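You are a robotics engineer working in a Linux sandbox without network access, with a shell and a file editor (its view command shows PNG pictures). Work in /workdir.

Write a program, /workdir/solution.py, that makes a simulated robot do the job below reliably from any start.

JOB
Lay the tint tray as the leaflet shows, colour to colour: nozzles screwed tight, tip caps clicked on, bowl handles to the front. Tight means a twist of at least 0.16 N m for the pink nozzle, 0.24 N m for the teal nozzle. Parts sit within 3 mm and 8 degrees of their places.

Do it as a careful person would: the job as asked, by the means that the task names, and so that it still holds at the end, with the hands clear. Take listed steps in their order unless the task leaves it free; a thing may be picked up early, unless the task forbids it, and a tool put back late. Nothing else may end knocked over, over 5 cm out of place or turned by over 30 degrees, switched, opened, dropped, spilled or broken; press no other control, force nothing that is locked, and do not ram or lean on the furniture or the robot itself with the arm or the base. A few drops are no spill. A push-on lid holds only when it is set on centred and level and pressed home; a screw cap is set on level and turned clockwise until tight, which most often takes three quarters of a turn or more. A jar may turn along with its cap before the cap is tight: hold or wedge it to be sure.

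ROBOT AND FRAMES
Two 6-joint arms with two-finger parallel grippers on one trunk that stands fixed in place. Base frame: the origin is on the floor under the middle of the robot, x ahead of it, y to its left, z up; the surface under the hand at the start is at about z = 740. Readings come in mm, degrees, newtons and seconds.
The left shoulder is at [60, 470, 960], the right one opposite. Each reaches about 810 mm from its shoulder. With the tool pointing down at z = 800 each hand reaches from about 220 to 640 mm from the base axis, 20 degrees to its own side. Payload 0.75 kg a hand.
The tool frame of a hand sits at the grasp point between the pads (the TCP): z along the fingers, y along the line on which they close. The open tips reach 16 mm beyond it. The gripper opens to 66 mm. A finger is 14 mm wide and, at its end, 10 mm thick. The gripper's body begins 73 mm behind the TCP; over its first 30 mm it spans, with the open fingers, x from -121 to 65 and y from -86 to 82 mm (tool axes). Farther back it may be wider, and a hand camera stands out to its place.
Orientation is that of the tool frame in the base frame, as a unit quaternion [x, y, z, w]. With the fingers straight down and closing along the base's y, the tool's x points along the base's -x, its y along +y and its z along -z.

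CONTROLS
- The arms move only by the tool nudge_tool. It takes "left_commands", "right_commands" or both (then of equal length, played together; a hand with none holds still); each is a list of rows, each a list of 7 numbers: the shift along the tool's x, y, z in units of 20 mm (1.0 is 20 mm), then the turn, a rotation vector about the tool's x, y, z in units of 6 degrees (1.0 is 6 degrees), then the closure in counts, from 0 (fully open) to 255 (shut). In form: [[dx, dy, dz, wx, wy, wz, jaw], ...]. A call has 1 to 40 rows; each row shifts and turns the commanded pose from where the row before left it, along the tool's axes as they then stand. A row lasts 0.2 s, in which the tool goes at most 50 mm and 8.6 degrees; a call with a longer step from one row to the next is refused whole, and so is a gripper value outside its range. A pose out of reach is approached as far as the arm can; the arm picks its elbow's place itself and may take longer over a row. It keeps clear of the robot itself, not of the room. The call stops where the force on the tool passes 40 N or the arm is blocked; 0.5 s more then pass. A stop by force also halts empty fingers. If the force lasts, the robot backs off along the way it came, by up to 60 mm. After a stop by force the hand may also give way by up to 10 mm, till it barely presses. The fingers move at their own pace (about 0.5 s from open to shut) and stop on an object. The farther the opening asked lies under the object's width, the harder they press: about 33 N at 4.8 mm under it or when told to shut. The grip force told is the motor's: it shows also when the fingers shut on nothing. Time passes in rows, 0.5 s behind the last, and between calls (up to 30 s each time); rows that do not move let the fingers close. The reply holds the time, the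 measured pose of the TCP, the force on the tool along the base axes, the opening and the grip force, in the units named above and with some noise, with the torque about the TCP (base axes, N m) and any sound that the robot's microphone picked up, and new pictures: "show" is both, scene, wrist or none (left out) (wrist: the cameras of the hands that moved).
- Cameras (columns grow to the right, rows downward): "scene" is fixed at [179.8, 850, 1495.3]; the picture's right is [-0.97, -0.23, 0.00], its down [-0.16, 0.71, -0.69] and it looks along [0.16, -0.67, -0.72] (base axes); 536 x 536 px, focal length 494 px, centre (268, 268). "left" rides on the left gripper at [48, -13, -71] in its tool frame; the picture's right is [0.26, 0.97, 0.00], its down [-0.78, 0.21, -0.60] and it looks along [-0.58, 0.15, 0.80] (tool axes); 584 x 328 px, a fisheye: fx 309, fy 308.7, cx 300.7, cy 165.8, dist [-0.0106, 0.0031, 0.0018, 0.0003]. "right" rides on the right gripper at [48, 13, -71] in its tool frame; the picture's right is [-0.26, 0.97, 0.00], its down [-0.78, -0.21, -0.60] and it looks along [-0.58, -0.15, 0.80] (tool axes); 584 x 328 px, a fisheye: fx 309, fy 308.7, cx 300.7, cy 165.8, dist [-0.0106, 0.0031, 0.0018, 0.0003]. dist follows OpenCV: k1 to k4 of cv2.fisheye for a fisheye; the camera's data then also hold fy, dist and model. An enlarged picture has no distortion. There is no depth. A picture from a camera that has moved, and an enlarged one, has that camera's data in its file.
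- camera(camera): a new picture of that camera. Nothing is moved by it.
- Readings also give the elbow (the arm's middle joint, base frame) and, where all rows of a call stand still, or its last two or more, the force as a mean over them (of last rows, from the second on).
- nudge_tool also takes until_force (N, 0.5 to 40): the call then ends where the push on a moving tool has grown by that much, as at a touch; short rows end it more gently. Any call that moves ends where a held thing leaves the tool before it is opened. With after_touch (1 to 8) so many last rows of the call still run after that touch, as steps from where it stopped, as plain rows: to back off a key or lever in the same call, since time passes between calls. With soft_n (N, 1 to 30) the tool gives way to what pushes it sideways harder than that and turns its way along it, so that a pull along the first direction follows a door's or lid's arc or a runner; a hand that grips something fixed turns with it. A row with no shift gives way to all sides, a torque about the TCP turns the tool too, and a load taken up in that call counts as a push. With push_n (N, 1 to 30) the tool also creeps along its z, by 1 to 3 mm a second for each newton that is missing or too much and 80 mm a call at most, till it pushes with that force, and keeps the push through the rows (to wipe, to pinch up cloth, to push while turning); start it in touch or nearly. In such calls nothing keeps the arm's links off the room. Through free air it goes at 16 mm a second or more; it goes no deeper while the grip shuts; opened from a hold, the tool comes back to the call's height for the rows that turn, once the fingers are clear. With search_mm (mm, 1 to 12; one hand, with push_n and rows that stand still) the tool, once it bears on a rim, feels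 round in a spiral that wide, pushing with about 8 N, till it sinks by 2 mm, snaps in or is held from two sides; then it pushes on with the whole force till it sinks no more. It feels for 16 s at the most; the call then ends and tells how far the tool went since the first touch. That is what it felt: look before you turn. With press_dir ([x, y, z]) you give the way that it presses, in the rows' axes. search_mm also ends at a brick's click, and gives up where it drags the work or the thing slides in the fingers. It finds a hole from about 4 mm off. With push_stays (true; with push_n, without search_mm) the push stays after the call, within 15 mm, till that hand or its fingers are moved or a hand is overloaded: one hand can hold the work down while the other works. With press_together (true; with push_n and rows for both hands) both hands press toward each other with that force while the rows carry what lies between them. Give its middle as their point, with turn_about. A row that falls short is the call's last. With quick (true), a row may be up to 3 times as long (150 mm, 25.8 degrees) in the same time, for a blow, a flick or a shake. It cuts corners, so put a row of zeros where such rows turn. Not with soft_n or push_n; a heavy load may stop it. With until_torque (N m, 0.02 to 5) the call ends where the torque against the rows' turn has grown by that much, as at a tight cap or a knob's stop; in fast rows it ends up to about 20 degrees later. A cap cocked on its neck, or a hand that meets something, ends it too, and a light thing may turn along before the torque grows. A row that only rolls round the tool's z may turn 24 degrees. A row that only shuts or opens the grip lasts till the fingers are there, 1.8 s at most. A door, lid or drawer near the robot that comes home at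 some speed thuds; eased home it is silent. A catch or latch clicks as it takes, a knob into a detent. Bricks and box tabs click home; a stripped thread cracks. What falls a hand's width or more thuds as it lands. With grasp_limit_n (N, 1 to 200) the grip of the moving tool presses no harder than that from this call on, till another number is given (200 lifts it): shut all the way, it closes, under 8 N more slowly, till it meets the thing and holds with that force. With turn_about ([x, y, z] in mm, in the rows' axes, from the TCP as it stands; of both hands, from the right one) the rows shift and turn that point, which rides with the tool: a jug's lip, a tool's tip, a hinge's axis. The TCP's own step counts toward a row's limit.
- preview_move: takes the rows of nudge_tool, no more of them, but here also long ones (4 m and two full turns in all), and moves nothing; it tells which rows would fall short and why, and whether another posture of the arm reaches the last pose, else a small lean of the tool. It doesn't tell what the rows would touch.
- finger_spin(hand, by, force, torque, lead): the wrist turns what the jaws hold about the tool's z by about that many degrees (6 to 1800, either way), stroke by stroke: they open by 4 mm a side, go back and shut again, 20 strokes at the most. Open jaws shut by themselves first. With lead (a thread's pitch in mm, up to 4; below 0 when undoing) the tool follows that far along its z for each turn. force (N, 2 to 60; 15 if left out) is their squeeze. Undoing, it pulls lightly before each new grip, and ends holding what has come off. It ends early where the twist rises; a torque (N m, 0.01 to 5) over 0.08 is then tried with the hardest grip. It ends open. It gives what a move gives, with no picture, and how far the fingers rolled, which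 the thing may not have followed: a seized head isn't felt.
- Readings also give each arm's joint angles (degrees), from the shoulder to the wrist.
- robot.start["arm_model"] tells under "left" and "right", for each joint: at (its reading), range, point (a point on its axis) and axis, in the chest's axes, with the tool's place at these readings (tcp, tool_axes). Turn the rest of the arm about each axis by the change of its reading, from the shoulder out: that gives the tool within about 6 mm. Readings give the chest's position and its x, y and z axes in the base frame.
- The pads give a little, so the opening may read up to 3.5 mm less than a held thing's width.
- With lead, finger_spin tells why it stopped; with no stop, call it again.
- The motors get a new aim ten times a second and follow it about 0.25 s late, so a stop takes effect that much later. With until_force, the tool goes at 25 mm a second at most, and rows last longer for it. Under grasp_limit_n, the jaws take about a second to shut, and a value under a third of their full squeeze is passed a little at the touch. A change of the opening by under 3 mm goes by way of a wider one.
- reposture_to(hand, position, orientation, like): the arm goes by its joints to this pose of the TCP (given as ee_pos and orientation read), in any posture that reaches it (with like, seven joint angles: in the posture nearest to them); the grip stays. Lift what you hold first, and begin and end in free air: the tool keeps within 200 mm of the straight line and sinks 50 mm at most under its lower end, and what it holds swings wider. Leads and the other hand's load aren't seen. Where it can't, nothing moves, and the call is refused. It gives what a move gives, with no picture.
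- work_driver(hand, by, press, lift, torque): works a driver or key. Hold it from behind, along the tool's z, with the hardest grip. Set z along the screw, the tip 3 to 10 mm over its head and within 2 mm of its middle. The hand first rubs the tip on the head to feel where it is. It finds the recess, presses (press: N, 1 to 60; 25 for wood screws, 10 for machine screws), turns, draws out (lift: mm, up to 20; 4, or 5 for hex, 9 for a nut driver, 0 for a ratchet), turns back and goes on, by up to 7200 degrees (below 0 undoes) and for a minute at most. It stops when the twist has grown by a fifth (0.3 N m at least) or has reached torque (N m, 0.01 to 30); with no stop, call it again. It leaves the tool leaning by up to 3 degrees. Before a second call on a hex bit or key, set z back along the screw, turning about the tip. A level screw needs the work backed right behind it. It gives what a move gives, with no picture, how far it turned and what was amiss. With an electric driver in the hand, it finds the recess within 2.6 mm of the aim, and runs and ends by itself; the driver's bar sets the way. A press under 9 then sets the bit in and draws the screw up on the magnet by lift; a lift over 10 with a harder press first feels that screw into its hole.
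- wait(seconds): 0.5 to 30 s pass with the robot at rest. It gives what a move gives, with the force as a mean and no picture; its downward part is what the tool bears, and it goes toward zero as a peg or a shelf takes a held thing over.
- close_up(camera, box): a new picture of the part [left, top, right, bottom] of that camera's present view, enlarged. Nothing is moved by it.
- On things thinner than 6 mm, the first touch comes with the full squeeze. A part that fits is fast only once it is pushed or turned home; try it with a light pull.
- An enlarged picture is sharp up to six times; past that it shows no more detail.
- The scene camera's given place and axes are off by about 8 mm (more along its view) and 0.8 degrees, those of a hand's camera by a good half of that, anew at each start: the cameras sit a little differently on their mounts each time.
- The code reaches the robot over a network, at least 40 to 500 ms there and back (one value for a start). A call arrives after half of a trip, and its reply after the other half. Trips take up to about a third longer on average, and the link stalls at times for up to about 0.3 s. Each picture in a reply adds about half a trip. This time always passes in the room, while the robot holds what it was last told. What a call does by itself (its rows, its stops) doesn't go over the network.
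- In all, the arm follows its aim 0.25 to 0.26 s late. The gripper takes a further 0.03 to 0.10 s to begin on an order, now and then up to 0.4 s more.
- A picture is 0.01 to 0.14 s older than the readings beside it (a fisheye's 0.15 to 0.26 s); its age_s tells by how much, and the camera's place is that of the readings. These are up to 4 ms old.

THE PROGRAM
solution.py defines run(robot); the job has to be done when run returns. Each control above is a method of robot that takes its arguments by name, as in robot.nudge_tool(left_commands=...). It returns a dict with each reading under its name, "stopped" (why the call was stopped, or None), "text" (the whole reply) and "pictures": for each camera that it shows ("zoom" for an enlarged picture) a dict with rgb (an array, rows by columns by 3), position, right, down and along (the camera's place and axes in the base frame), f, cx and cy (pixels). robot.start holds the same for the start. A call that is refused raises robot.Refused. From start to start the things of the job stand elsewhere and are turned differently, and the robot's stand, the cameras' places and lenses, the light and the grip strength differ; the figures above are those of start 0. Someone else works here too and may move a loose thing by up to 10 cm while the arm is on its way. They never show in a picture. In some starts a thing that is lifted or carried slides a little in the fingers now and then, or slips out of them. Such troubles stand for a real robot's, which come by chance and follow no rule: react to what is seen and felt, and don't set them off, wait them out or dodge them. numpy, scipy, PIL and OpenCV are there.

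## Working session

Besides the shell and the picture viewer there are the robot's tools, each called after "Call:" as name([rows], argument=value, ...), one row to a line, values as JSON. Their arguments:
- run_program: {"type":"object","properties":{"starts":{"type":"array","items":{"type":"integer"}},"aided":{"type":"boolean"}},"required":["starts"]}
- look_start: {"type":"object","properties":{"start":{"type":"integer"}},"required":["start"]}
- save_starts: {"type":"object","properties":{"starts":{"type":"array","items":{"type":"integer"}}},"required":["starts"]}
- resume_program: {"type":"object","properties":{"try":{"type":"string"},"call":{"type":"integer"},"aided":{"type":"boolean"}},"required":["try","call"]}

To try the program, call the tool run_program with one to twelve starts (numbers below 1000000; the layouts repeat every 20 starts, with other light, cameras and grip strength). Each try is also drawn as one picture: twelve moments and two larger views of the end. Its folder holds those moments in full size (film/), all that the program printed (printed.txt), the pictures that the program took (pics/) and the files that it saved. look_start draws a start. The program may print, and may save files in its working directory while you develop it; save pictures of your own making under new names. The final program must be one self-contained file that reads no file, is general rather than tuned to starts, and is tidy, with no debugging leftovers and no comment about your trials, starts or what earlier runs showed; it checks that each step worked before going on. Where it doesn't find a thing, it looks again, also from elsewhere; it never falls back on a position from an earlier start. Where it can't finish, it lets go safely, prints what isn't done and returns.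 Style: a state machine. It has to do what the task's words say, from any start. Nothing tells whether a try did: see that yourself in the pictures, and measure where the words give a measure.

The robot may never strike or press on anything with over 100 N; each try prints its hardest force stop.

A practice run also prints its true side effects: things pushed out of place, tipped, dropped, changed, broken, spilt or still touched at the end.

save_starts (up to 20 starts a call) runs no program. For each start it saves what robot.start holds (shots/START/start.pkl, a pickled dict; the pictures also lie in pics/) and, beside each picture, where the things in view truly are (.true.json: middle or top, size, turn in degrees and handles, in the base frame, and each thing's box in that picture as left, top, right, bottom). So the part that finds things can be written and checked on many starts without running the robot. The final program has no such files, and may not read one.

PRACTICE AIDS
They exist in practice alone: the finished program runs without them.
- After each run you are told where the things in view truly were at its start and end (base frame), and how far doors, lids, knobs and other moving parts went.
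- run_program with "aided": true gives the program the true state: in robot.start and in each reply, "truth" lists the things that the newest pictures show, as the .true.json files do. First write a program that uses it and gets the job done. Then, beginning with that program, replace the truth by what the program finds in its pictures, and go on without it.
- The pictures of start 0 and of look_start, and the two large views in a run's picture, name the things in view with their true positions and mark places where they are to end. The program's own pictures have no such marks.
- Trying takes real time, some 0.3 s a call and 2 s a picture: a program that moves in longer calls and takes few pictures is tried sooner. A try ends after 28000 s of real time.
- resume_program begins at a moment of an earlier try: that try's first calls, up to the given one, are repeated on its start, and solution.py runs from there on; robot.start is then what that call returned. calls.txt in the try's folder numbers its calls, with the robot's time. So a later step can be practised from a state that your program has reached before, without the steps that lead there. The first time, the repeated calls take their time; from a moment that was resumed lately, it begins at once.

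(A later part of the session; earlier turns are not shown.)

```bash
cd /workdir && cat src/d_parts.py src/e_room.py src/f_plan.py
```

```text
# ---------------------------------------------------------------- the parts and the ways to hold them

ALL_ROUND = tuple(range(0, 360, 15))
EITHER_WAY = (0, 180)


class Grip:
    """A way to hold a part: the tool's pose in the part's frame, to be turned about its axis by one of `angles`."""

    def __init__(self, pose, width, angles, cost):
        self.pose, self.width, self.angles, self.cost = pose, width, angles, cost


def grips_across(height, past, width, leans, angles=ALL_ROUND, cost=0.0, pad=4.0):
    """Grips across the part's axis at this height, the tips reaching `past` it.

    A lean of 0 is from the top; above 0 the camera is on the side of the part's foot.
    """
    return [Grip(pointing((0, 0, height), 0, lean) @ shift(-pad, 0, past - FINGERTIP), width, angles, cost + min(abs(lean), 90) / 90)
            for lean in leans]


def rim_grips():
    wall = shift(51.0, 0, 42.5)
    return [Grip(wall @ turn(y=tilt) @ pointing((0, 0, 0), yaw, lean) @ shift(-4, 0, -8), 3.0, ALL_ROUND[3:-2], abs(lean) / 60)
            for tilt in (16,) for yaw in (90, -90) for lean in (-15, 0, 15, 30)]


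def lying(height, pitch=0.0, at=0.0):
    """The pose of a part on its side, head along x, with the point `at` on its axis `height` over the ground."""
    return shift(z=height) @ turn(y=90 + pitch) @ shift(z=-at)


class Kind:
    """What the pink and the teal part of one kind share.

    `spins` are the turns about its axis that suit its place, `sink` is how deep it goes into or
    onto that place, and `rests` are the poses in which it stays on level ground.
    """

    def __init__(self, name, shape, grips, spins, sink, rests):
        self.name, self.shape, self.grips, self.spins, self.sink, self.rests = name, shape, grips, spins, sink, rests
        self.force = 25.0


UPRIGHT = np.eye(4)
SIDELONG = (55, 65, 75, 90, 105, 120, 135, -60, -75, -90, -105, -120, -135)
ASKEW = (0, 15, 165, 180, 195, 345)
BOTTLE = Kind("bottle", bottle_shape, grips_across(72, 11, 44, (-15, 0, 15, 30, 45) + SIDELONG), ALL_ROUND, 25,
              [UPRIGHT, lying(22, at=60)])
NOZZLE = Kind("nozzle", nozzle_shape,
              grips_across(10.5, 8, 31, (-15, 0, 15, 30), pad=2.5) + grips_across(11.5, 6, 31, (40, 50), cost=0.3)
              + grips_across(9, 7, 31, SIDELONG, cost=0.6),
              ALL_ROUND, 14, [UPRIGHT, lying(15.5, at=15), lying(15.5, 23, at=17)])
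CAP = Kind("tip cap", cap_shape,
           grips_across(11, 7, 12, (-15, 0, 15, 30, 40, 50)) + grips_across(10, 3.5, 12, (65, 75, 90, 105, 120, -60, -75, -90, -120), cost=0.6)
           + grips_across(9, 5, 12, (135, 150, 165), cost=0.6),
           ALL_ROUND, 12, [UPRIGHT, lying(6, at=9), shift(z=18) @ turn(x=180)])
TUBE = Kind("tube", tube_shape,
            grips_across(52, 7, 28, SIDELONG, EITHER_WAY, 0.1) + grips_across(66, 6, 30, SIDELONG[:4], EITHER_WAY, 0.2)
            + grips_across(45, 3.5, 27, SIDELONG, ASKEW, 0.7) + grips_across(98, 10, 34, (0, 15, 30, 45), EITHER_WAY),
            (90, 270), 18, [lying(10.3, 5, at=60)])
BRUSH = Kind("brush", brush_shape,
             grips_across(96, 6.5, 6.7, SIDELONG) + grips_across(96, 1.8, 6.7, (60, 75, 90, -75), EITHER_WAY, 0.8)
             + grips_across(157, 8, 39, (0, 15, 30, 45), EITHER_WAY),
             EITHER_WAY, 45, [lying(13.5, at=107), lying(3.4, at=107)])
BOWL = Kind("bowl", bowl_shape, rim_grips(), (180,), 11, [UPRIGHT])


class Thing:
    """A thing and where it is believed to be; `grip` is its pose in the frame of the tool that holds it."""

    def __init__(self, name, pieces, kind=None, colour=PLAIN):
        self.name, self.pieces, self.kind, self.colour = name, pieces, kind, colour
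        self.skin = np.concatenate([piece.skin(5.0) for piece in pieces])
        self.middle = (self.skin.min(axis=0) + self.skin.max(axis=0)) / 2
        self.pose = None
        self.grip = None
        self.seated = False

    def points(self, pose=None):
        return carry(self.pose if pose is None else pose, self.skin)

    def centre(self):
        return carry(self.pose, self.middle)


# ---------------------------------------------------------------- the room, and keeping clear of it

OPEN = 66.0
BACK_OFF = 45.0


class Solids:
    """Convex pieces, each grown by its margin, for quick tests against many points."""

    def __init__(self, pieces, margins, pose=np.eye(4)):
        faces = [piece.faces @ invert(pose) - [0, 0, 0, margin] for piece, margin in zip(pieces, margins)]
        self.starts = np.cumsum([0] + [len(some) for some in faces[:-1]])
        self.faces = np.concatenate(faces).astype(np.float32)
        skins = [np.r_[piece.skin(24.0), piece.points[::max(1, len(piece.points) // 16)]] for piece in pieces]
        self.points = carry(pose, np.concatenate(skins))
        self.margins = np.repeat(margins, [len(skin) for skin in skins])

    def distance(self, points):
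        if not len(points):
            return 99.0
        return float(np.maximum.reduceat(self.faces[:, :3] @ points.T.astype(np.float32) + self.faces[:, 3:], self.starts).min())


@functools.lru_cache(maxsize=None)
def hand_solids(side, gap):
    return Solids(hand_shape(side, gap), [0.0, 0.0, 4.0, 4.0, 4.0, 4.0])


def arm_balls(side, q):
    """The tool's pose, and the centres and radii of balls that fill the upper arm and the forearm."""
    elbow, wrist, pose = links(side, q)
    t = np.linspace(0, 1, 11)[:, None]
    centres = np.r_[SHOULDER[side] + (elbow - SHOULDER[side]) * t[2:], elbow + (wrist - elbow) * t]
    return pose, centres, np.r_[np.full(9, 48.0), np.linspace(42, 34, 11)]


class Room:
    """The furniture, the things on the table and the arms."""

    def __init__(self):
        self.tray = Thing("tray", tray_shape() + TRAY_RIM)
        self.rest = Thing("brush rest", rest_shape())
        self.parts = [Thing("%s %s" % (name, kind.name), kind.shape(colour), kind, colour)
                      for kind in (BOTTLE, NOZZLE, CAP, TUBE, BRUSH, BOWL) for name, colour in (("pink", PINK), ("teal", TEAL))]
        self.corner = None
        self.arms = []

    def part(self, kind, colour):
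        return next(part for part in self.parts if part.kind is kind and part.colour == colour)

    def things(self):
        return [thing for thing in [self.tray, self.rest] + self.parts if thing.pose is not None]

    def base_of(self, part):
        """The thing that carries the part once it is in its place."""
        below = {NOZZLE: BOTTLE, CAP: NOZZLE}.get(part.kind)
        return self.part(below, part.colour) if below else self.tray

    def seat_of(self, part, base=None):
        """The part's pose in its place, but for its spin."""
        base = self.base_of(part).pose if base is None else base
        if part.kind.name in SOCKETS:
            x, y = SOCKETS[part.kind.name][:2]
            return base @ shift(x, y * part.colour, FLOOR)
        return base @ shift(z=NOZZLE_SEAT if part.kind is NOZZLE else CAP_SEAT)

    def boxes(self):
        """The furniture as boxes: the way into each one's frame, and its half sizes."""
        x, y = self.corner
        reach = max([self.tray.pose[0, 3] + 245] + [thing.points()[:, 0].max() + 10 for thing in self.things() if thing.grip is None])
        spans = [((-300, 172), (-640, 640), (820, 882)), ((x, x + 700), (y, y + 2000), (600, TABLE)),
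                 ((x + 85, x + 430), (y - 900, y - 37), (0, 1345)), ((x + 68, x + 430), (y - 900, y - 20), (1295, 1345))]
        boxes = [(shift(*-np.mean(span, axis=1)), np.ptp(span, axis=1) / 2) for span in spans]
        leaflet = shift(reach, y + 700, TABLE) @ turn(y=34) @ shift(50, 0, 165)
        return boxes + [(invert(leaflet), np.array([50, 600, 165])), (invert(self.tray.pose), np.array([100, 165, FLOOR]))]

    def space(self, arm, without=(), alone=False):
        return Space(self, arm, without, alone)


class Space:
    """The room as it stands now, as one arm has to reckon with it."""

    def __init__(self, room, arm, without, alone):
        self.side = arm.side
        self.cloud = np.concatenate([thing.points() for thing in room.things() if thing.grip is None and thing not in without])
        boxes = room.boxes()
        self.turns = np.concatenate([into[:3, :3] for into, _ in boxes])
        self.shifts = np.concatenate([into[:3, 3] for into, _ in boxes])[:, None]
        self.halves = np.concatenate([half for _, half in boxes])[:, None]
        other = next(one for one in room.arms if one is not arm)
        pose, centres, radii = arm_balls(other.side, other.home if alone else other.q)
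        hand = carry(pose, hand_solids(other.side, OPEN).points[::4])
        self.other, self.other_radii = np.r_[centres, hand], np.r_[radii, np.full(len(hand), 15.0)] + 25.0

    def off_furniture(self, points):
        beyond = (np.abs(self.turns @ points.T + self.shifts) - self.halves).reshape(-1, 3, len(points))
        return (np.sqrt((np.maximum(beyond, 0) ** 2).sum(axis=1)) + np.minimum(beyond.max(axis=1), 0)).min(axis=0)

    def clearance(self, q, gap, load=None):
        """How far the arm, and the solids `load` in its hand, keep from everything, beyond their margins."""
        pose, centres, radii = arm_balls(self.side, q)
        least = 99.0
        for solids in [hand_solids(self.side, float(round(gap)))] + ([load] if load else []):
            points = carry(pose, solids.points)
            centres, radii = np.r_[centres, points], np.r_[radii, solids.margins]
            near = ((self.cloud > points.min(axis=0) - 30) & (self.cloud < points.max(axis=0) + 30)).all(axis=1)
            least = min(least, solids.distance(carry(invert(pose), self.cloud[near])))
        least = min(least, (self.off_furniture(centres) - radii).min())
        if least < 0:
            return least
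        if centres[:20, 2].min() < TABLE + 260:
            least = min(least, (cdist(centres[9:20], self.cloud[::4]).min(axis=1) - radii[9:20]).min())
        few = np.r_[0:20, 20:len(centres):4]
        return min(least, (cdist(centres[few], self.other) - radii[few, None] - self.other_radii).min())


# ---------------------------------------------------------------- planning


def strain(q):
    """How ill a posture suits fine work: a stretched elbow, a straight wrist, a joint near its end."""
    room = np.minimum(q - JOINT_LOW, JOINT_HIGH - q)
    return float((np.maximum(0, 1 - room / [10, 8, 25, 40, 25, 15]) ** 2) @ [1, 1, 1.5, 1, 1.5, 1] + abs(q[3]) / 200)


def opening(grip):
    return min(OPEN, grip.width + 16.0)


def reach_cost(space, pose, gap, lift):
    """The cost of coming to this pose along the fingers and of leaving it upward; None where that can't be done."""
    postures = [posture(space.side, pose)]
    if postures[0] is None:
        return None
    postures += [posture(space.side, other) for other in (pose @ shift(z=-BACK_OFF), shift(z=lift) @ pose)]
    if any(q is None or np.abs(q - postures[0]).max() > 45 for q in postures):
        return None
    cost = max(strain(q) for q in postures)
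    for q, wanted in zip(postures, (8.0, 15.0, 15.0)):
        clear = space.clearance(q, gap)
        if clear < 0:
            return None
        cost += max(0.0, 1 - clear / wanted) ** 2
    return cost


class Station:
    """A pose that a part has or may be given, and the holds that reach it there.

    A hold is (arm, grip, angle); `holds` gives each one's cost and the spin that the part then gets.
    """

    def __init__(self, room, part, pose, spins=(0,), socketed=False, arms=None, grips=None):
        self.pose, self.socketed, self.holds = pose, socketed, {}
        self.lift = (part.kind.sink if socketed else 10.0) + 22.0
        for arm in arms or room.arms:
            space = room.space(arm, without=[part] + ([room.base_of(part)] if part.kind in (NOZZLE, CAP) and socketed else []), alone=True)
            for grip in grips or part.kind.grips:
                costs = {}
                for angle in {(angle + spin) % 360 for angle in grip.angles for spin in spins}:
                    tool = pose @ turn(z=angle) @ grip.pose
                    cost = reach_cost(space, tool, opening(grip), self.lift)
                    if cost is not None:
                        costs[angle] = cost + (2.0 * tool[2, 1]) ** 2
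                for angle in grip.angles:
                    ways = [(costs[(angle + spin) % 360], spin) for spin in spins if (angle + spin) % 360 in costs]
                    if ways:
                        self.holds[arm, grip, angle] = min(ways)


class Leg:
    """One carrying of a part, with one hold, from station to station."""

    def __init__(self, start, end, hold):
        self.start, self.end = start, end
        self.arm, self.grip, self.angle = hold
        cost, self.spin = end.holds[hold]
        self.cost = 1.5 + self.grip.cost + start.holds[hold][0] + cost


def best_leg(start, end, barred=()):
    legs = [Leg(start, end, hold) for hold in start.holds if hold in end.holds and hold not in barred]
    return min(legs, key=lambda leg: leg.cost, default=None)


def free_spots(room, part, arms):
    """Poses in which the part could be put down for a moment, the handiest for these arms first."""
    tray, found, chosen = room.tray.pose, [], []
    near = cKDTree(np.concatenate([thing.points()[:, :2] for thing in room.things() if thing is not part]))
    rest = part.kind.rests[-1 if part.kind is BRUSH else 0]
    for x, y, yaw in itertools.product(range(-110, 230, 15), range(-330, 460, 15), range(0, 360, 45) if part.kind in (TUBE, BRUSH, BOWL) else (0,)):
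        pose = tray @ shift(x, y, FLOOR if abs(x) < 100 and abs(y) < 165 else 0.0) @ turn(z=yaw) @ rest
        points = carry(pose, part.skin[::11])[:, :2]
        gap = near.query(points)[0].min()
        if gap > 8 and (points > room.corner + 25).all():
            far = [norm(points.mean(axis=0) - SHOULDER[arm.side][:2]) for arm in arms]
            found.append((max(np.abs(np.subtract(far, 430)).max(), 60) - 3 * min(gap, 40), pose))
    for _, pose in sorted(found, key=lambda spot: spot[0]):
        middle = carry(pose, part.middle)
        if all(norm(middle - carry(other, part.middle)) > 50 or norm(pose[:3, :3] - other[:3, :3]) > 0.5 for other in chosen):
            chosen.append(pose)
            yield pose


def plan_carrying(room, part, barred=()):
    """The legs of the cheapest way to bring the part to its place, with regrips where one hold won't do."""
    kind, seat = part.kind, room.seat_of(part)
    here = Station(room, part, part.pose, socketed=part.seated)
    goal = Station(room, part, seat, kind.spins, socketed=True)
    unturned = Station(room, part, seat, ALL_ROUND, socketed=True) if kind in (TUBE, BRUSH) else None

    @functools.lru_cache(maxsize=None)
    def turning(spin):
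        return best_leg(Station(room, part, seat @ turn(z=spin), socketed=True), goal)

    def finish(start, barred=()):
        ways = [[best_leg(start, goal, barred)]]
        if unturned and not start.socketed:
            legs = [Leg(start, unturned, hold) for hold in start.holds if hold in unturned.holds and hold not in barred]
            ways += [[leg, turning(leg.spin % 180)] for leg in sorted(legs, key=lambda leg: leg.cost)[:3]]
        return [way for way in ways if all(way)]

    def cost(way):
        return sum(leg.cost for leg in way) + (0 if way[-1].end is goal else 20)

    ways = finish(here, barred)
    if here.holds and goal.holds and not part.seated:
        arms = {min(station.holds, key=station.holds.get)[0] for station in (here, goal)}
        for count, pose in enumerate(itertools.islice(free_spots(room, part, arms), 48)):
            if ways and min(map(cost, ways)) < 6.0 + count / 2:
                break
            spot = Station(room, part, pose, ALL_ROUND if kind in (BOTTLE, NOZZLE, CAP) else (0,))
            first = best_leg(here, spot, barred)
            if first:
                ways += [[first] + way for way in finish(spot) + [[]]]
    return min(ways, key=cost, default=None)
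```

```bash
cd /workdir && cat src/g_arm.py src/h_sight.py
```

```text
# ---------------------------------------------------------------- ways through the room

CRUISE = TABLE + 135.0


class Trouble(Exception):
    """A step did not work out as it should."""


def stride(a, b):
    """How far apart two poses of the tool are; a degree counts as 5 mm."""
    way = step_of(invert(a) @ b)
    return max(norm(way[:3]), 5.0 * norm(way[3:]))


def joint_line(side, a, b):
    count = int(max(np.abs(b - a) * [9, 10, 8, 5, 5, 5]) / 16) + 1
    return [a + (b - a) * (i + 1) / count for i in range(count)]


def tool_line(side, a, b):
    """The postures along the straight line between two poses; None if one is out of reach."""
    count = int(stride(a, b) / 12) + 1
    path = [backward(side, blend(a, b, i / count)) for i in range(count + 1)]
    if any(q is None or (q < JOINT_LOW - 1.5).any() or (q > JOINT_HIGH + 1.5).any() for q in path):
        return None
    return path[1:] if np.abs(np.diff(path, axis=0)).max() < 20 else None


def paced(side, path, pace):
    """Postures one row apart along a path, setting off and arriving gently."""
    poses = [forward(side, q) for q in path]
    run = np.cumsum([0.0] + [stride(a, b) + 1e-6 for a, b in zip(poses, poses[1:])])
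    marks = [0.0]
    while marks[-1] < run[-1]:
        marks.append(marks[-1] + min(pace, 6 + 0.7 * marks[-1], 4 + 0.4 * (run[-1] - marks[-1])))
    return list(np.stack([np.interp(marks[1:], run, column) for column in np.transpose(path)], axis=1))


class Router:
    """Finds one arm's way: up from between the things, over them, and down again."""

    def __init__(self, room, arm):
        self.side, self.space, self.load = arm.side, room.space(arm), arm.load
        self.gap = arm.gap if arm.load else arm.opening
        self.solids = arm.load and Solids(arm.load.pieces, [0.0] * len(arm.load.pieces), arm.load.grip)
        self.points = np.concatenate([one.points for one in (hand_solids(arm.side, OPEN), self.solids) if one])
        self.level = arm.load is not None and arm.load.kind is BOTTLE and arm.load.pose[2, 2] > 0.9

    def lowest(self, q):
        pose = forward(self.side, q)
        return (self.points @ pose[2, :3]).min() + pose[2, 3]

    def clearance(self, q):
        return self.space.clearance(q, self.gap, self.solids)

    def passes(self, path, margin, height=0.0):
        path = path[len(path) // 2::-1] + path[len(path) // 2 + 1:]
        if self.level and any((forward(self.side, q) @ self.load.grip)[2, 2] < 0.93 for q in path):
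            return False
        return all(self.lowest(q) >= height for q in path) and all(self.clearance(q) >= margin for q in path)

    def climb(self, q):
        pose, rise = forward(self.side, q), CRUISE - self.lowest(q)
        inward = unit(np.r_[(SHOULDER[self.side] - pose[:3, 3])[:2], 0.0])
        margin, best = min(self.clearance(q), 12.0) - 1.0, [q]
        for slant in (0 * inward, 0.4 * inward, -0.7 * pose[:3, 2], inward, -0.5 * inward, 2 * inward):
            way = UP + slant * [1, 1, 0]
            for share in (1.0, 0.6, 0.3) if rise > 2 else ():
                path = tool_line(self.side, pose, shift(*way * rise * share) @ pose)
                if path and self.lowest(path[-1]) > self.lowest(best[-1]) + 5 and self.passes(path, margin):
                    best = [q] + path
        return best

    def stopovers(self, a, b):
        """Postures high over the table by way of which the arm may get from a to b."""
        chance, poses = np.random.default_rng(0), [forward(self.side, q) for q in (a, b)]
        for count in range(1500):
            place = blend(*poses, chance.random())[:3, 3] + (chance.normal(size=3) + [0, 0, 0.5]) * min(30 + count, 150)
            turned = turn(z=chance.uniform(-180, 180)) @ poses[count % 2] if count % 3 else blend(*poses, chance.random())
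            q = posture(self.side, frame(turned[:3, :3], place))
            if q is not None:
                yield q

    def cruise(self, a, b):
        margin = min(self.clearance(a), self.clearance(b), 22.0) - 1.0
        height = min(self.lowest(a), self.lowest(b), CRUISE) - 12.0

        def link(a, b):
            lines = (joint_line(self.side, a, b), tool_line(self.side, forward(self.side, a), forward(self.side, b)))
            return next(([a] + line for line in lines if line and self.passes(line, margin, height)), None)

        direct = link(a, b)
        if direct:
            return [direct]
        outs, ins = [], []
        for via in itertools.islice((q for q in self.stopovers(a, b) if self.passes([q], margin, height)), 120):
            out, back = link(a, via), link(via, b)
            if out and back:
                return [out, back]
            pairs = [(out, other) for other in ins[-4:] if out] + [(other, back) for other in outs[-4:] if back]
            for first, last in pairs:
                middle = link(first[-1], last[0])
                if middle:
                    return [first, middle, last]
            outs, ins = outs + [out] * bool(out), ins + [back] * bool(back)
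        raise Trouble("the %s arm finds no free way" % self.side)

    def way(self, start, goal):
        up, down = self.climb(start), self.climb(goal)[::-1]
        return [path for path in [up] + self.cruise(up[-1], down[0]) + [down] if len(path) > 1]


# ---------------------------------------------------------------- the arms

#                      waist, shoulder, elbow, forearm, wrist, roll
LAG_RISING = np.array([-0.22, 0.40, -0.30, -0.17, -0.15, -0.2])
LAG_FALLING = np.array([0.20, 2.40, 0.80, 0.20, 0.30, 0.2])
LAG_LIMIT = np.array([0.3, 1.6, 0.9, 0.3, 0.4, 0.3])
LEARNING = np.array([0.3, 0.6, 0.5, 0.15, 0.2, 0.15])
EFFORT = np.array([0.5, 1.2, 0.8, 0.4, 0.4, 0.2])
STIFFNESS = np.radians([60.0, 265.0, 260.0, 10.4, 37.5, 10.4])


class Arm:
    """One arm. Poses and joint angles are true ones: the readings plus the calibrated offsets.

    A joint comes to rest a `lag` off its command, which depends on the way it came. The lags are
    learnt from the moves through free air and are added to the commands in advance.
    """

    def __init__(self, robot, side, room):
        self.robot, self.side, self.room = robot, side, room
        self.lens = View(robot.start["pictures"][side])
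        self.offset = np.zeros(6)
        self.lag = np.array([LAG_RISING, LAG_FALLING])
        self.sightings = []
        self.opening = OPEN
        self.load = None
        self.read(robot.start)
        self.given_mount = self.mount = invert(self.reading) @ self.lens.given
        self.command = self.reading
        self.home = self.q

    def read(self, reply):
        side = self.side
        self.reply = reply
        self.reading = frame(Rotation.from_quat(reply[side + "_orientation"]).as_matrix(), reply[side + "_ee_pos"])
        self.gap = reply[side + "_finger_gap"]
        self.twist = float(np.dot(reply[side + "_ft_torque"], self.reading[:3, 2]))
        self._stands_at(self.reading)
        if "commanded pose is now the measured" in reply["text"]:
            self.command = self.reading

    def _stands_at(self, reading):
        self.angles = backward(self.side, reading)
        if self.angles is None:
            j, way = self.reply[self.side + "_joint angles"], 1 if self.side == "left" else -1
            self.angles = np.array([-way * j[0], j[1], j[3], way * j[4], j[5], way * j[6]])
        if self.load:
            self.load.pose = self.pose @ self.load.grip

    @property
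    def q(self):
        return self.angles + self.offset

    @property
    def pose(self):
        return forward(self.side, self.q)

    def take_over(self):
        """Gives the arm a command that is known exactly, where it stands."""
        goal = forward(self.side, self.angles - self.lag.mean(axis=0))
        turned = Rotation.from_matrix(goal[:3, :3]).as_quat()
        try:
            reply = self.robot.reposture_to(hand=self.side, position=goal[:3, 3].tolist(), orientation=turned.tolist())
        except self.robot.Refused:
            return
        self.command = goal
        self.read(reply)

    def send(self, goals, **options):
        """Plays rows through these commanded poses."""
        rows, poses, pose = [], [], self.command
        jaw = int(round(np.clip(255 * (1 - self.opening / OPEN), 0, 255)))
        for goal in goals:
            count = int(stride(pose, goal) / 42) + 1
            for target in [blend(pose, goal, (i + 1) / count) for i in range(count)]:
                way = step_of(invert(pose) @ target).round(5)
                rows.append(np.r_[way[:3] / 20, way[3:] / 6].tolist() + [jaw])
                pose = pose @ step(way)
                poses.append(pose)
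        for first in range(0, len(rows), 40):
            reply = self.robot.nudge_tool(**{self.side + "_commands": rows[first:first + 40]}, **options)
            self.command = poses[first:first + 40][-1]
            self.read(reply)
            if reply["stopped"]:
                raise Trouble("the %s arm was stopped: %s" % (self.side, reply["stopped"]))

    def set_fingers(self, opening, **options):
        self.opening = opening
        self.send([self.command] * 3, **options)

    def aim(self, q, push):
        """The command for resting at q, leaning into each joint's friction by `push` (-1 to 1)."""
        return q - self.offset - self.lag.mean(axis=0) + (self.lag[1] - self.lag[0]) / 2 * push

    def pressure(self, force):
        """What to add to the command for the tool to press with this force."""
        return np.degrees(jacobian(self.side, self.q)[:3].T @ force) / 1000 / STIFFNESS

    def drive(self, aims):
        self.send([forward(self.side, aim) for aim in aims])

    def learn(self, aim, moved):
        for j in np.flatnonzero(np.abs(moved) > 0.3):
            way, usual = (0, LAG_RISING) if moved[j] > 0 else (1, LAG_FALLING)
            lag = np.clip(self.angles[j] - aim[j], usual[j] - LAG_LIMIT[j], usual[j] + LAG_LIMIT[j])
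            self.lag[way, j] += LEARNING[j] * (lag - self.lag[way, j])
        self.lag[1] = np.maximum(self.lag[1], self.lag[0] + 0.5 * (LAG_FALLING - LAG_RISING))

    def follow(self, path, free=True, extra=0.0):
        """Moves through the postures in `path`, one row each; `extra` is added to the commands."""
        travel, push, aims = np.zeros(6), np.zeros(6), []
        for q, change in zip(path, np.diff(np.r_[[self.q], path], axis=0)):
            travel = np.where(travel * change >= 0, travel, 0.0) + change
            push = np.clip(push + change / 0.12, -1, 1)
            aims.append(self.aim(q, push) + extra)
        self.drive(aims + [aims[-1]] * 2 + [self.aim(path[-1], 0.0) + extra] * free)
        if free:
            self.learn(aims[-1], np.where(np.abs(travel) > 0.8, travel, 0.0))

    def travel(self, goal):
        """Goes to this posture, keeping clear of everything."""
        paths = Router(self.room, self).way(self.q, goal)
        self.follow([q for path in paths for q in paced(self.side, path, 38.0)])

    def slide(self, goal, pace=15.0):
        """Goes to this pose along a straight line."""
        path = tool_line(self.side, self.pose, goal)
        if path is None:
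            raise Trouble("the %s arm can't reach along its line" % self.side)
        self.follow(paced(self.side, [self.q] + path, pace))

    def settle(self, goal, point=(0, 0, 0), axis=UP, across=0.7, along=1.5, tries=8, rest=True):
        """Works the tool's `point` onto its place at the pose `goal`; returns by how much it still misses."""
        lengthwise = np.outer(axis, axis)
        weight = np.eye(6) * 1.1
        weight[:3, :3] = (np.eye(3) - lengthwise) / across + lengthwise / along
        drift = np.zeros(6)
        for attempt in range(tries + 1):
            pose, before, half = self.pose, self.q, (self.lag[1] - self.lag[0]) / 2
            miss = np.r_[carry(goal, point) - carry(pose, point), turn_of(goal @ invert(pose))]
            if attempt == tries or (norm((weight @ miss)[:3]) < 1.0 and norm(miss[3:]) < 1.2):
                return miss[:3]
            slope = jacobian(self.side, before)
            slope[:3] += np.cross(np.radians(slope[3:]).T, pose[:3, :3] @ point).T
            change = np.linalg.lstsq(np.r_[weight @ slope, np.diag(EFFORT * 0.6)], np.r_[weight @ miss, np.zeros(6)], rcond=None)[0]
            push = np.clip(change * 5 / half, -1, 1)
            aim = self.aim(before + change, push) + drift
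            self.drive([aim] * 2 + [aim - half * push] * rest)
            moved = self.q - before
            self.learn(aim - drift, np.where((np.abs(push) == 1) & (moved * change > 0), moved, 0.0))
            stuck = (np.abs(moved) < 0.3 * np.abs(change)) & (np.abs(push) > 0.5)
            drift += np.where(stuck, 0.12 * half * np.sign(change), 0.0) + 0.25 * np.clip(change - moved, -0.4, 0.4)

    def steer(self, goal, point=(0, 0, 0), pace=8.0, across=1.2):
        """Goes toward this pose in short, corrected steps; returns how far short of it the tool was held up."""
        start = self.pose
        way = carry(goal, point) - carry(start, point)
        count = int(norm(way) / pace) + 1
        for i in range(count):
            miss = self.settle(blend(start, goal, (i + 1) / count), point, unit(way), across, 2.0, tries=3, rest=False)
            if miss @ unit(way) > 4.0:
                break
        return float((carry(goal, point) - carry(self.pose, point)) @ unit(way))

    def camera_at(self, pose):
        """The hand camera's plain view as it would stand at this pose of the tool."""
        self.lens.pose = pose @ self.mount
        return self.lens

    def look(self, points=None, span=120.0):
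        """An undistorted picture around these points, at least `span` wide there, or of all that the camera sees."""
        lens = self.camera_at(self.pose)
        box = [0, 0, int(lens.size[0]), int(lens.size[1])] if points is None else lens.box_around(points, span)
        view = View(self.robot.close_up(camera=self.side, box=box)["pictures"]["zoom"])
        self._stands_at(view.given @ invert(self.given_mount))
        view.pose, view.side = self.pose @ self.mount, self.side
        return view
# ---------------------------------------------------------------- looking at things

LIMB = [block(PLAIN, (-42, 42), (-42, 42), (-30, 330))]
TRAY_CORNERS = np.array([[x, y, z] for x in (-82, 92) for y in (-150, 150) for z in (FLOOR, 40)])


def along(start, end):
    """A pose at `start` whose z points to `end`."""
    z = unit(end - start)
    y = unit(np.cross(UP, z))
    return frame(np.c_[np.cross(y, z), y, z], start)


@functools.lru_cache(maxsize=None)
def hand_pieces(side, gap):
    return hand_shape(side, gap)


class Sight:
    """Measures where things are, with the hand cameras."""

    def __init__(self, room):
        self.room = room

    def blockers(self, view, subject, postures=None):
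        """All else that the view shows, as patches."""
        found = []
        for thing in self.room.things():
            if thing is not subject:
                found += patches(view, thing.pose, thing.pieces, 1.0 * view.scale_at(thing.centre()))
        for arm in self.room.arms:
            elbow, wrist, pose = links(arm.side, (postures or {}).get(arm.side, arm.q))
            hand = hand_pieces(arm.side, float(round(arm.gap)))
            found += patches(view, pose, hand[:2] if view.side == arm.side else hand, 1.5 * view.scale_at(pose[:3, 3]))
            if view.side != arm.side:
                found += patches(view, along(SHOULDER[arm.side], elbow), LIMB) + patches(view, along(elbow, wrist), LIMB)
        return found

    def freedom(self, thing, off):
        """The axes in which a thing may be out of its believed pose by about `off`, and how far in each."""
        if thing.grip is not None:
            tool = thing.pose @ invert(thing.grip)
            return tool @ shift(4, 0, 10), [off, 0.7, off, 1.5 * off, 3 * off, off]
        spin = 0.0 if thing.kind in (BOTTLE, NOZZLE, CAP) else 2.0 * off
        if thing.seated:
            return thing.pose, [off, off, off, off, off, 2 * spin]
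        level = shift(*thing.centre()) @ turn(z=heading(thing.pose[:3, 2]))
        if abs(thing.pose[2, 2]) < 0.7:
            return level, [off, off, 1.2, {TUBE: 8.0, BRUSH: 3.0}.get(thing.kind, 0.0), 1.5, 2.0 * off]
        return level, [off, off, 1.0, 0.5, 0.5, spin / 4 if thing is self.room.tray else spin]

    def fit(self, thing, views, off=2.5):
        about, spread = self.freedom(thing, off)
        first = float(np.clip(2.0 * off * max(view.scale_at(thing.centre()) for view in views), 8, 36))
        reaches = np.geomspace(first, 3.0, 5).round().tolist() + [3.0]
        return Fit(views, thing.pieces, thing.pose, spread, about, [self.blockers(view, thing) for view in views], reaches)

    def refit(self, thing, views, off=2.5):
        """Moves the thing's believed pose onto what the views show; returns the fit, or None if it isn't there."""
        fit = self.fit(thing, views, off)
        if fit.count < 20 or fit.support < 0.45:
            return None
        if thing.grip is not None:
            thing.grip = thing.grip @ invert(thing.pose) @ fit.pose
        thing.pose = fit.pose
        return fit

    def viewpoints(self, arm, target, distances, leans, aside=0.0):
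        """Free postures from which the arm's camera has the target in sight, clear of its fingers."""
        router = Router(self.room, arm)
        ray = unit(arm.mount[:3, :3] @ [aside, -0.15, 1.0])
        for distance, lean, yaw in itertools.product(distances, leans, range(0, 360, 20)):
            pose = pointing((0, 0, 0), yaw, lean)
            pose[:3, 3] = target - pose[:3, :3] @ (arm.mount[:3, 3] + ray * distance)
            q = posture(arm.side, pose)
            if q is not None and strain(q) < 1.5 and router.passes([q], 25.0, CRUISE):
                yield q

    def sight_tray(self, arm, reach):
        """Looks at the tray and keeps its pose as the hand camera sees it; tells whether it was seen well."""
        tray = self.room.tray
        view = arm.look(carry(tray.pose, TRAY_CORNERS))
        rough = match_roughly(view, tray.pose, tray.pieces, reach)
        fit = Fit([view], tray.pieces, rough, [30, 30, 30, 10, 10, 10], about=view.pose, reaches=(14, 10, 7, 4, 3, 3))
        if fit.support < 0.5 or fit.count < 120:
            return False
        doubt = np.linalg.inv(fit.information[:6, :6] + 1e-6 * np.eye(6)) + np.diag([0.3] * 3 + [0.06] * 3) ** 2
        arm.sightings.append((arm.angles, invert(view.pose) @ fit.pose, np.linalg.cholesky(np.linalg.inv(doubt)).T))
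        return True

    def calibrate(self):
        """Fits the joints' offsets, the cameras' mounts and the tray's pose to all sightings of the tray."""
        arms, guess = self.room.arms, self.room.tray.pose
        spread = np.r_[np.tile([3, 2, 2, 5, 3, 4, 4, 4, 4, 0.3, 0.3, 0.3], len(arms)), 30, 30, 10]

        def tray_at(x):
            return shift(*guess[:2, 3] + x[-3:-1], TABLE) @ turn(z=heading(guess[:3, 0]) + x[-1])

        def misses(x):
            found = [x / spread]
            for k, arm in enumerate(arms):
                mount = arm.given_mount @ step(x[12 * k + 6:12 * k + 12])
                for angles, seen, weight in arm.sightings:
                    camera = forward(arm.side, angles + x[12 * k:12 * k + 6]) @ mount
                    found.append(weight @ step_of(invert(camera) @ tray_at(x) @ invert(seen)))
            return np.concatenate(found)

        x = least_squares(misses, np.zeros(len(spread)), loss="soft_l1", f_scale=2.0, x_scale=spread).x
        for k, arm in enumerate(arms):
            arm.offset = x[12 * k:12 * k + 6]
            arm.mount = arm.given_mount @ step(x[12 * k + 6:12 * k + 12])
        self.room.tray.pose = tray_at(x)


def spread_out(items, count, key):
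    """So many of the items, as unlike each other as may be."""
    keys, chosen = np.array([key(item) for item in items]), [0]
    while len(chosen) < min(count, len(items)):
        chosen.append(int(cdist(keys, keys[chosen]).min(axis=1).argmax()))
    return [items[k] for k in chosen] if items else []
```

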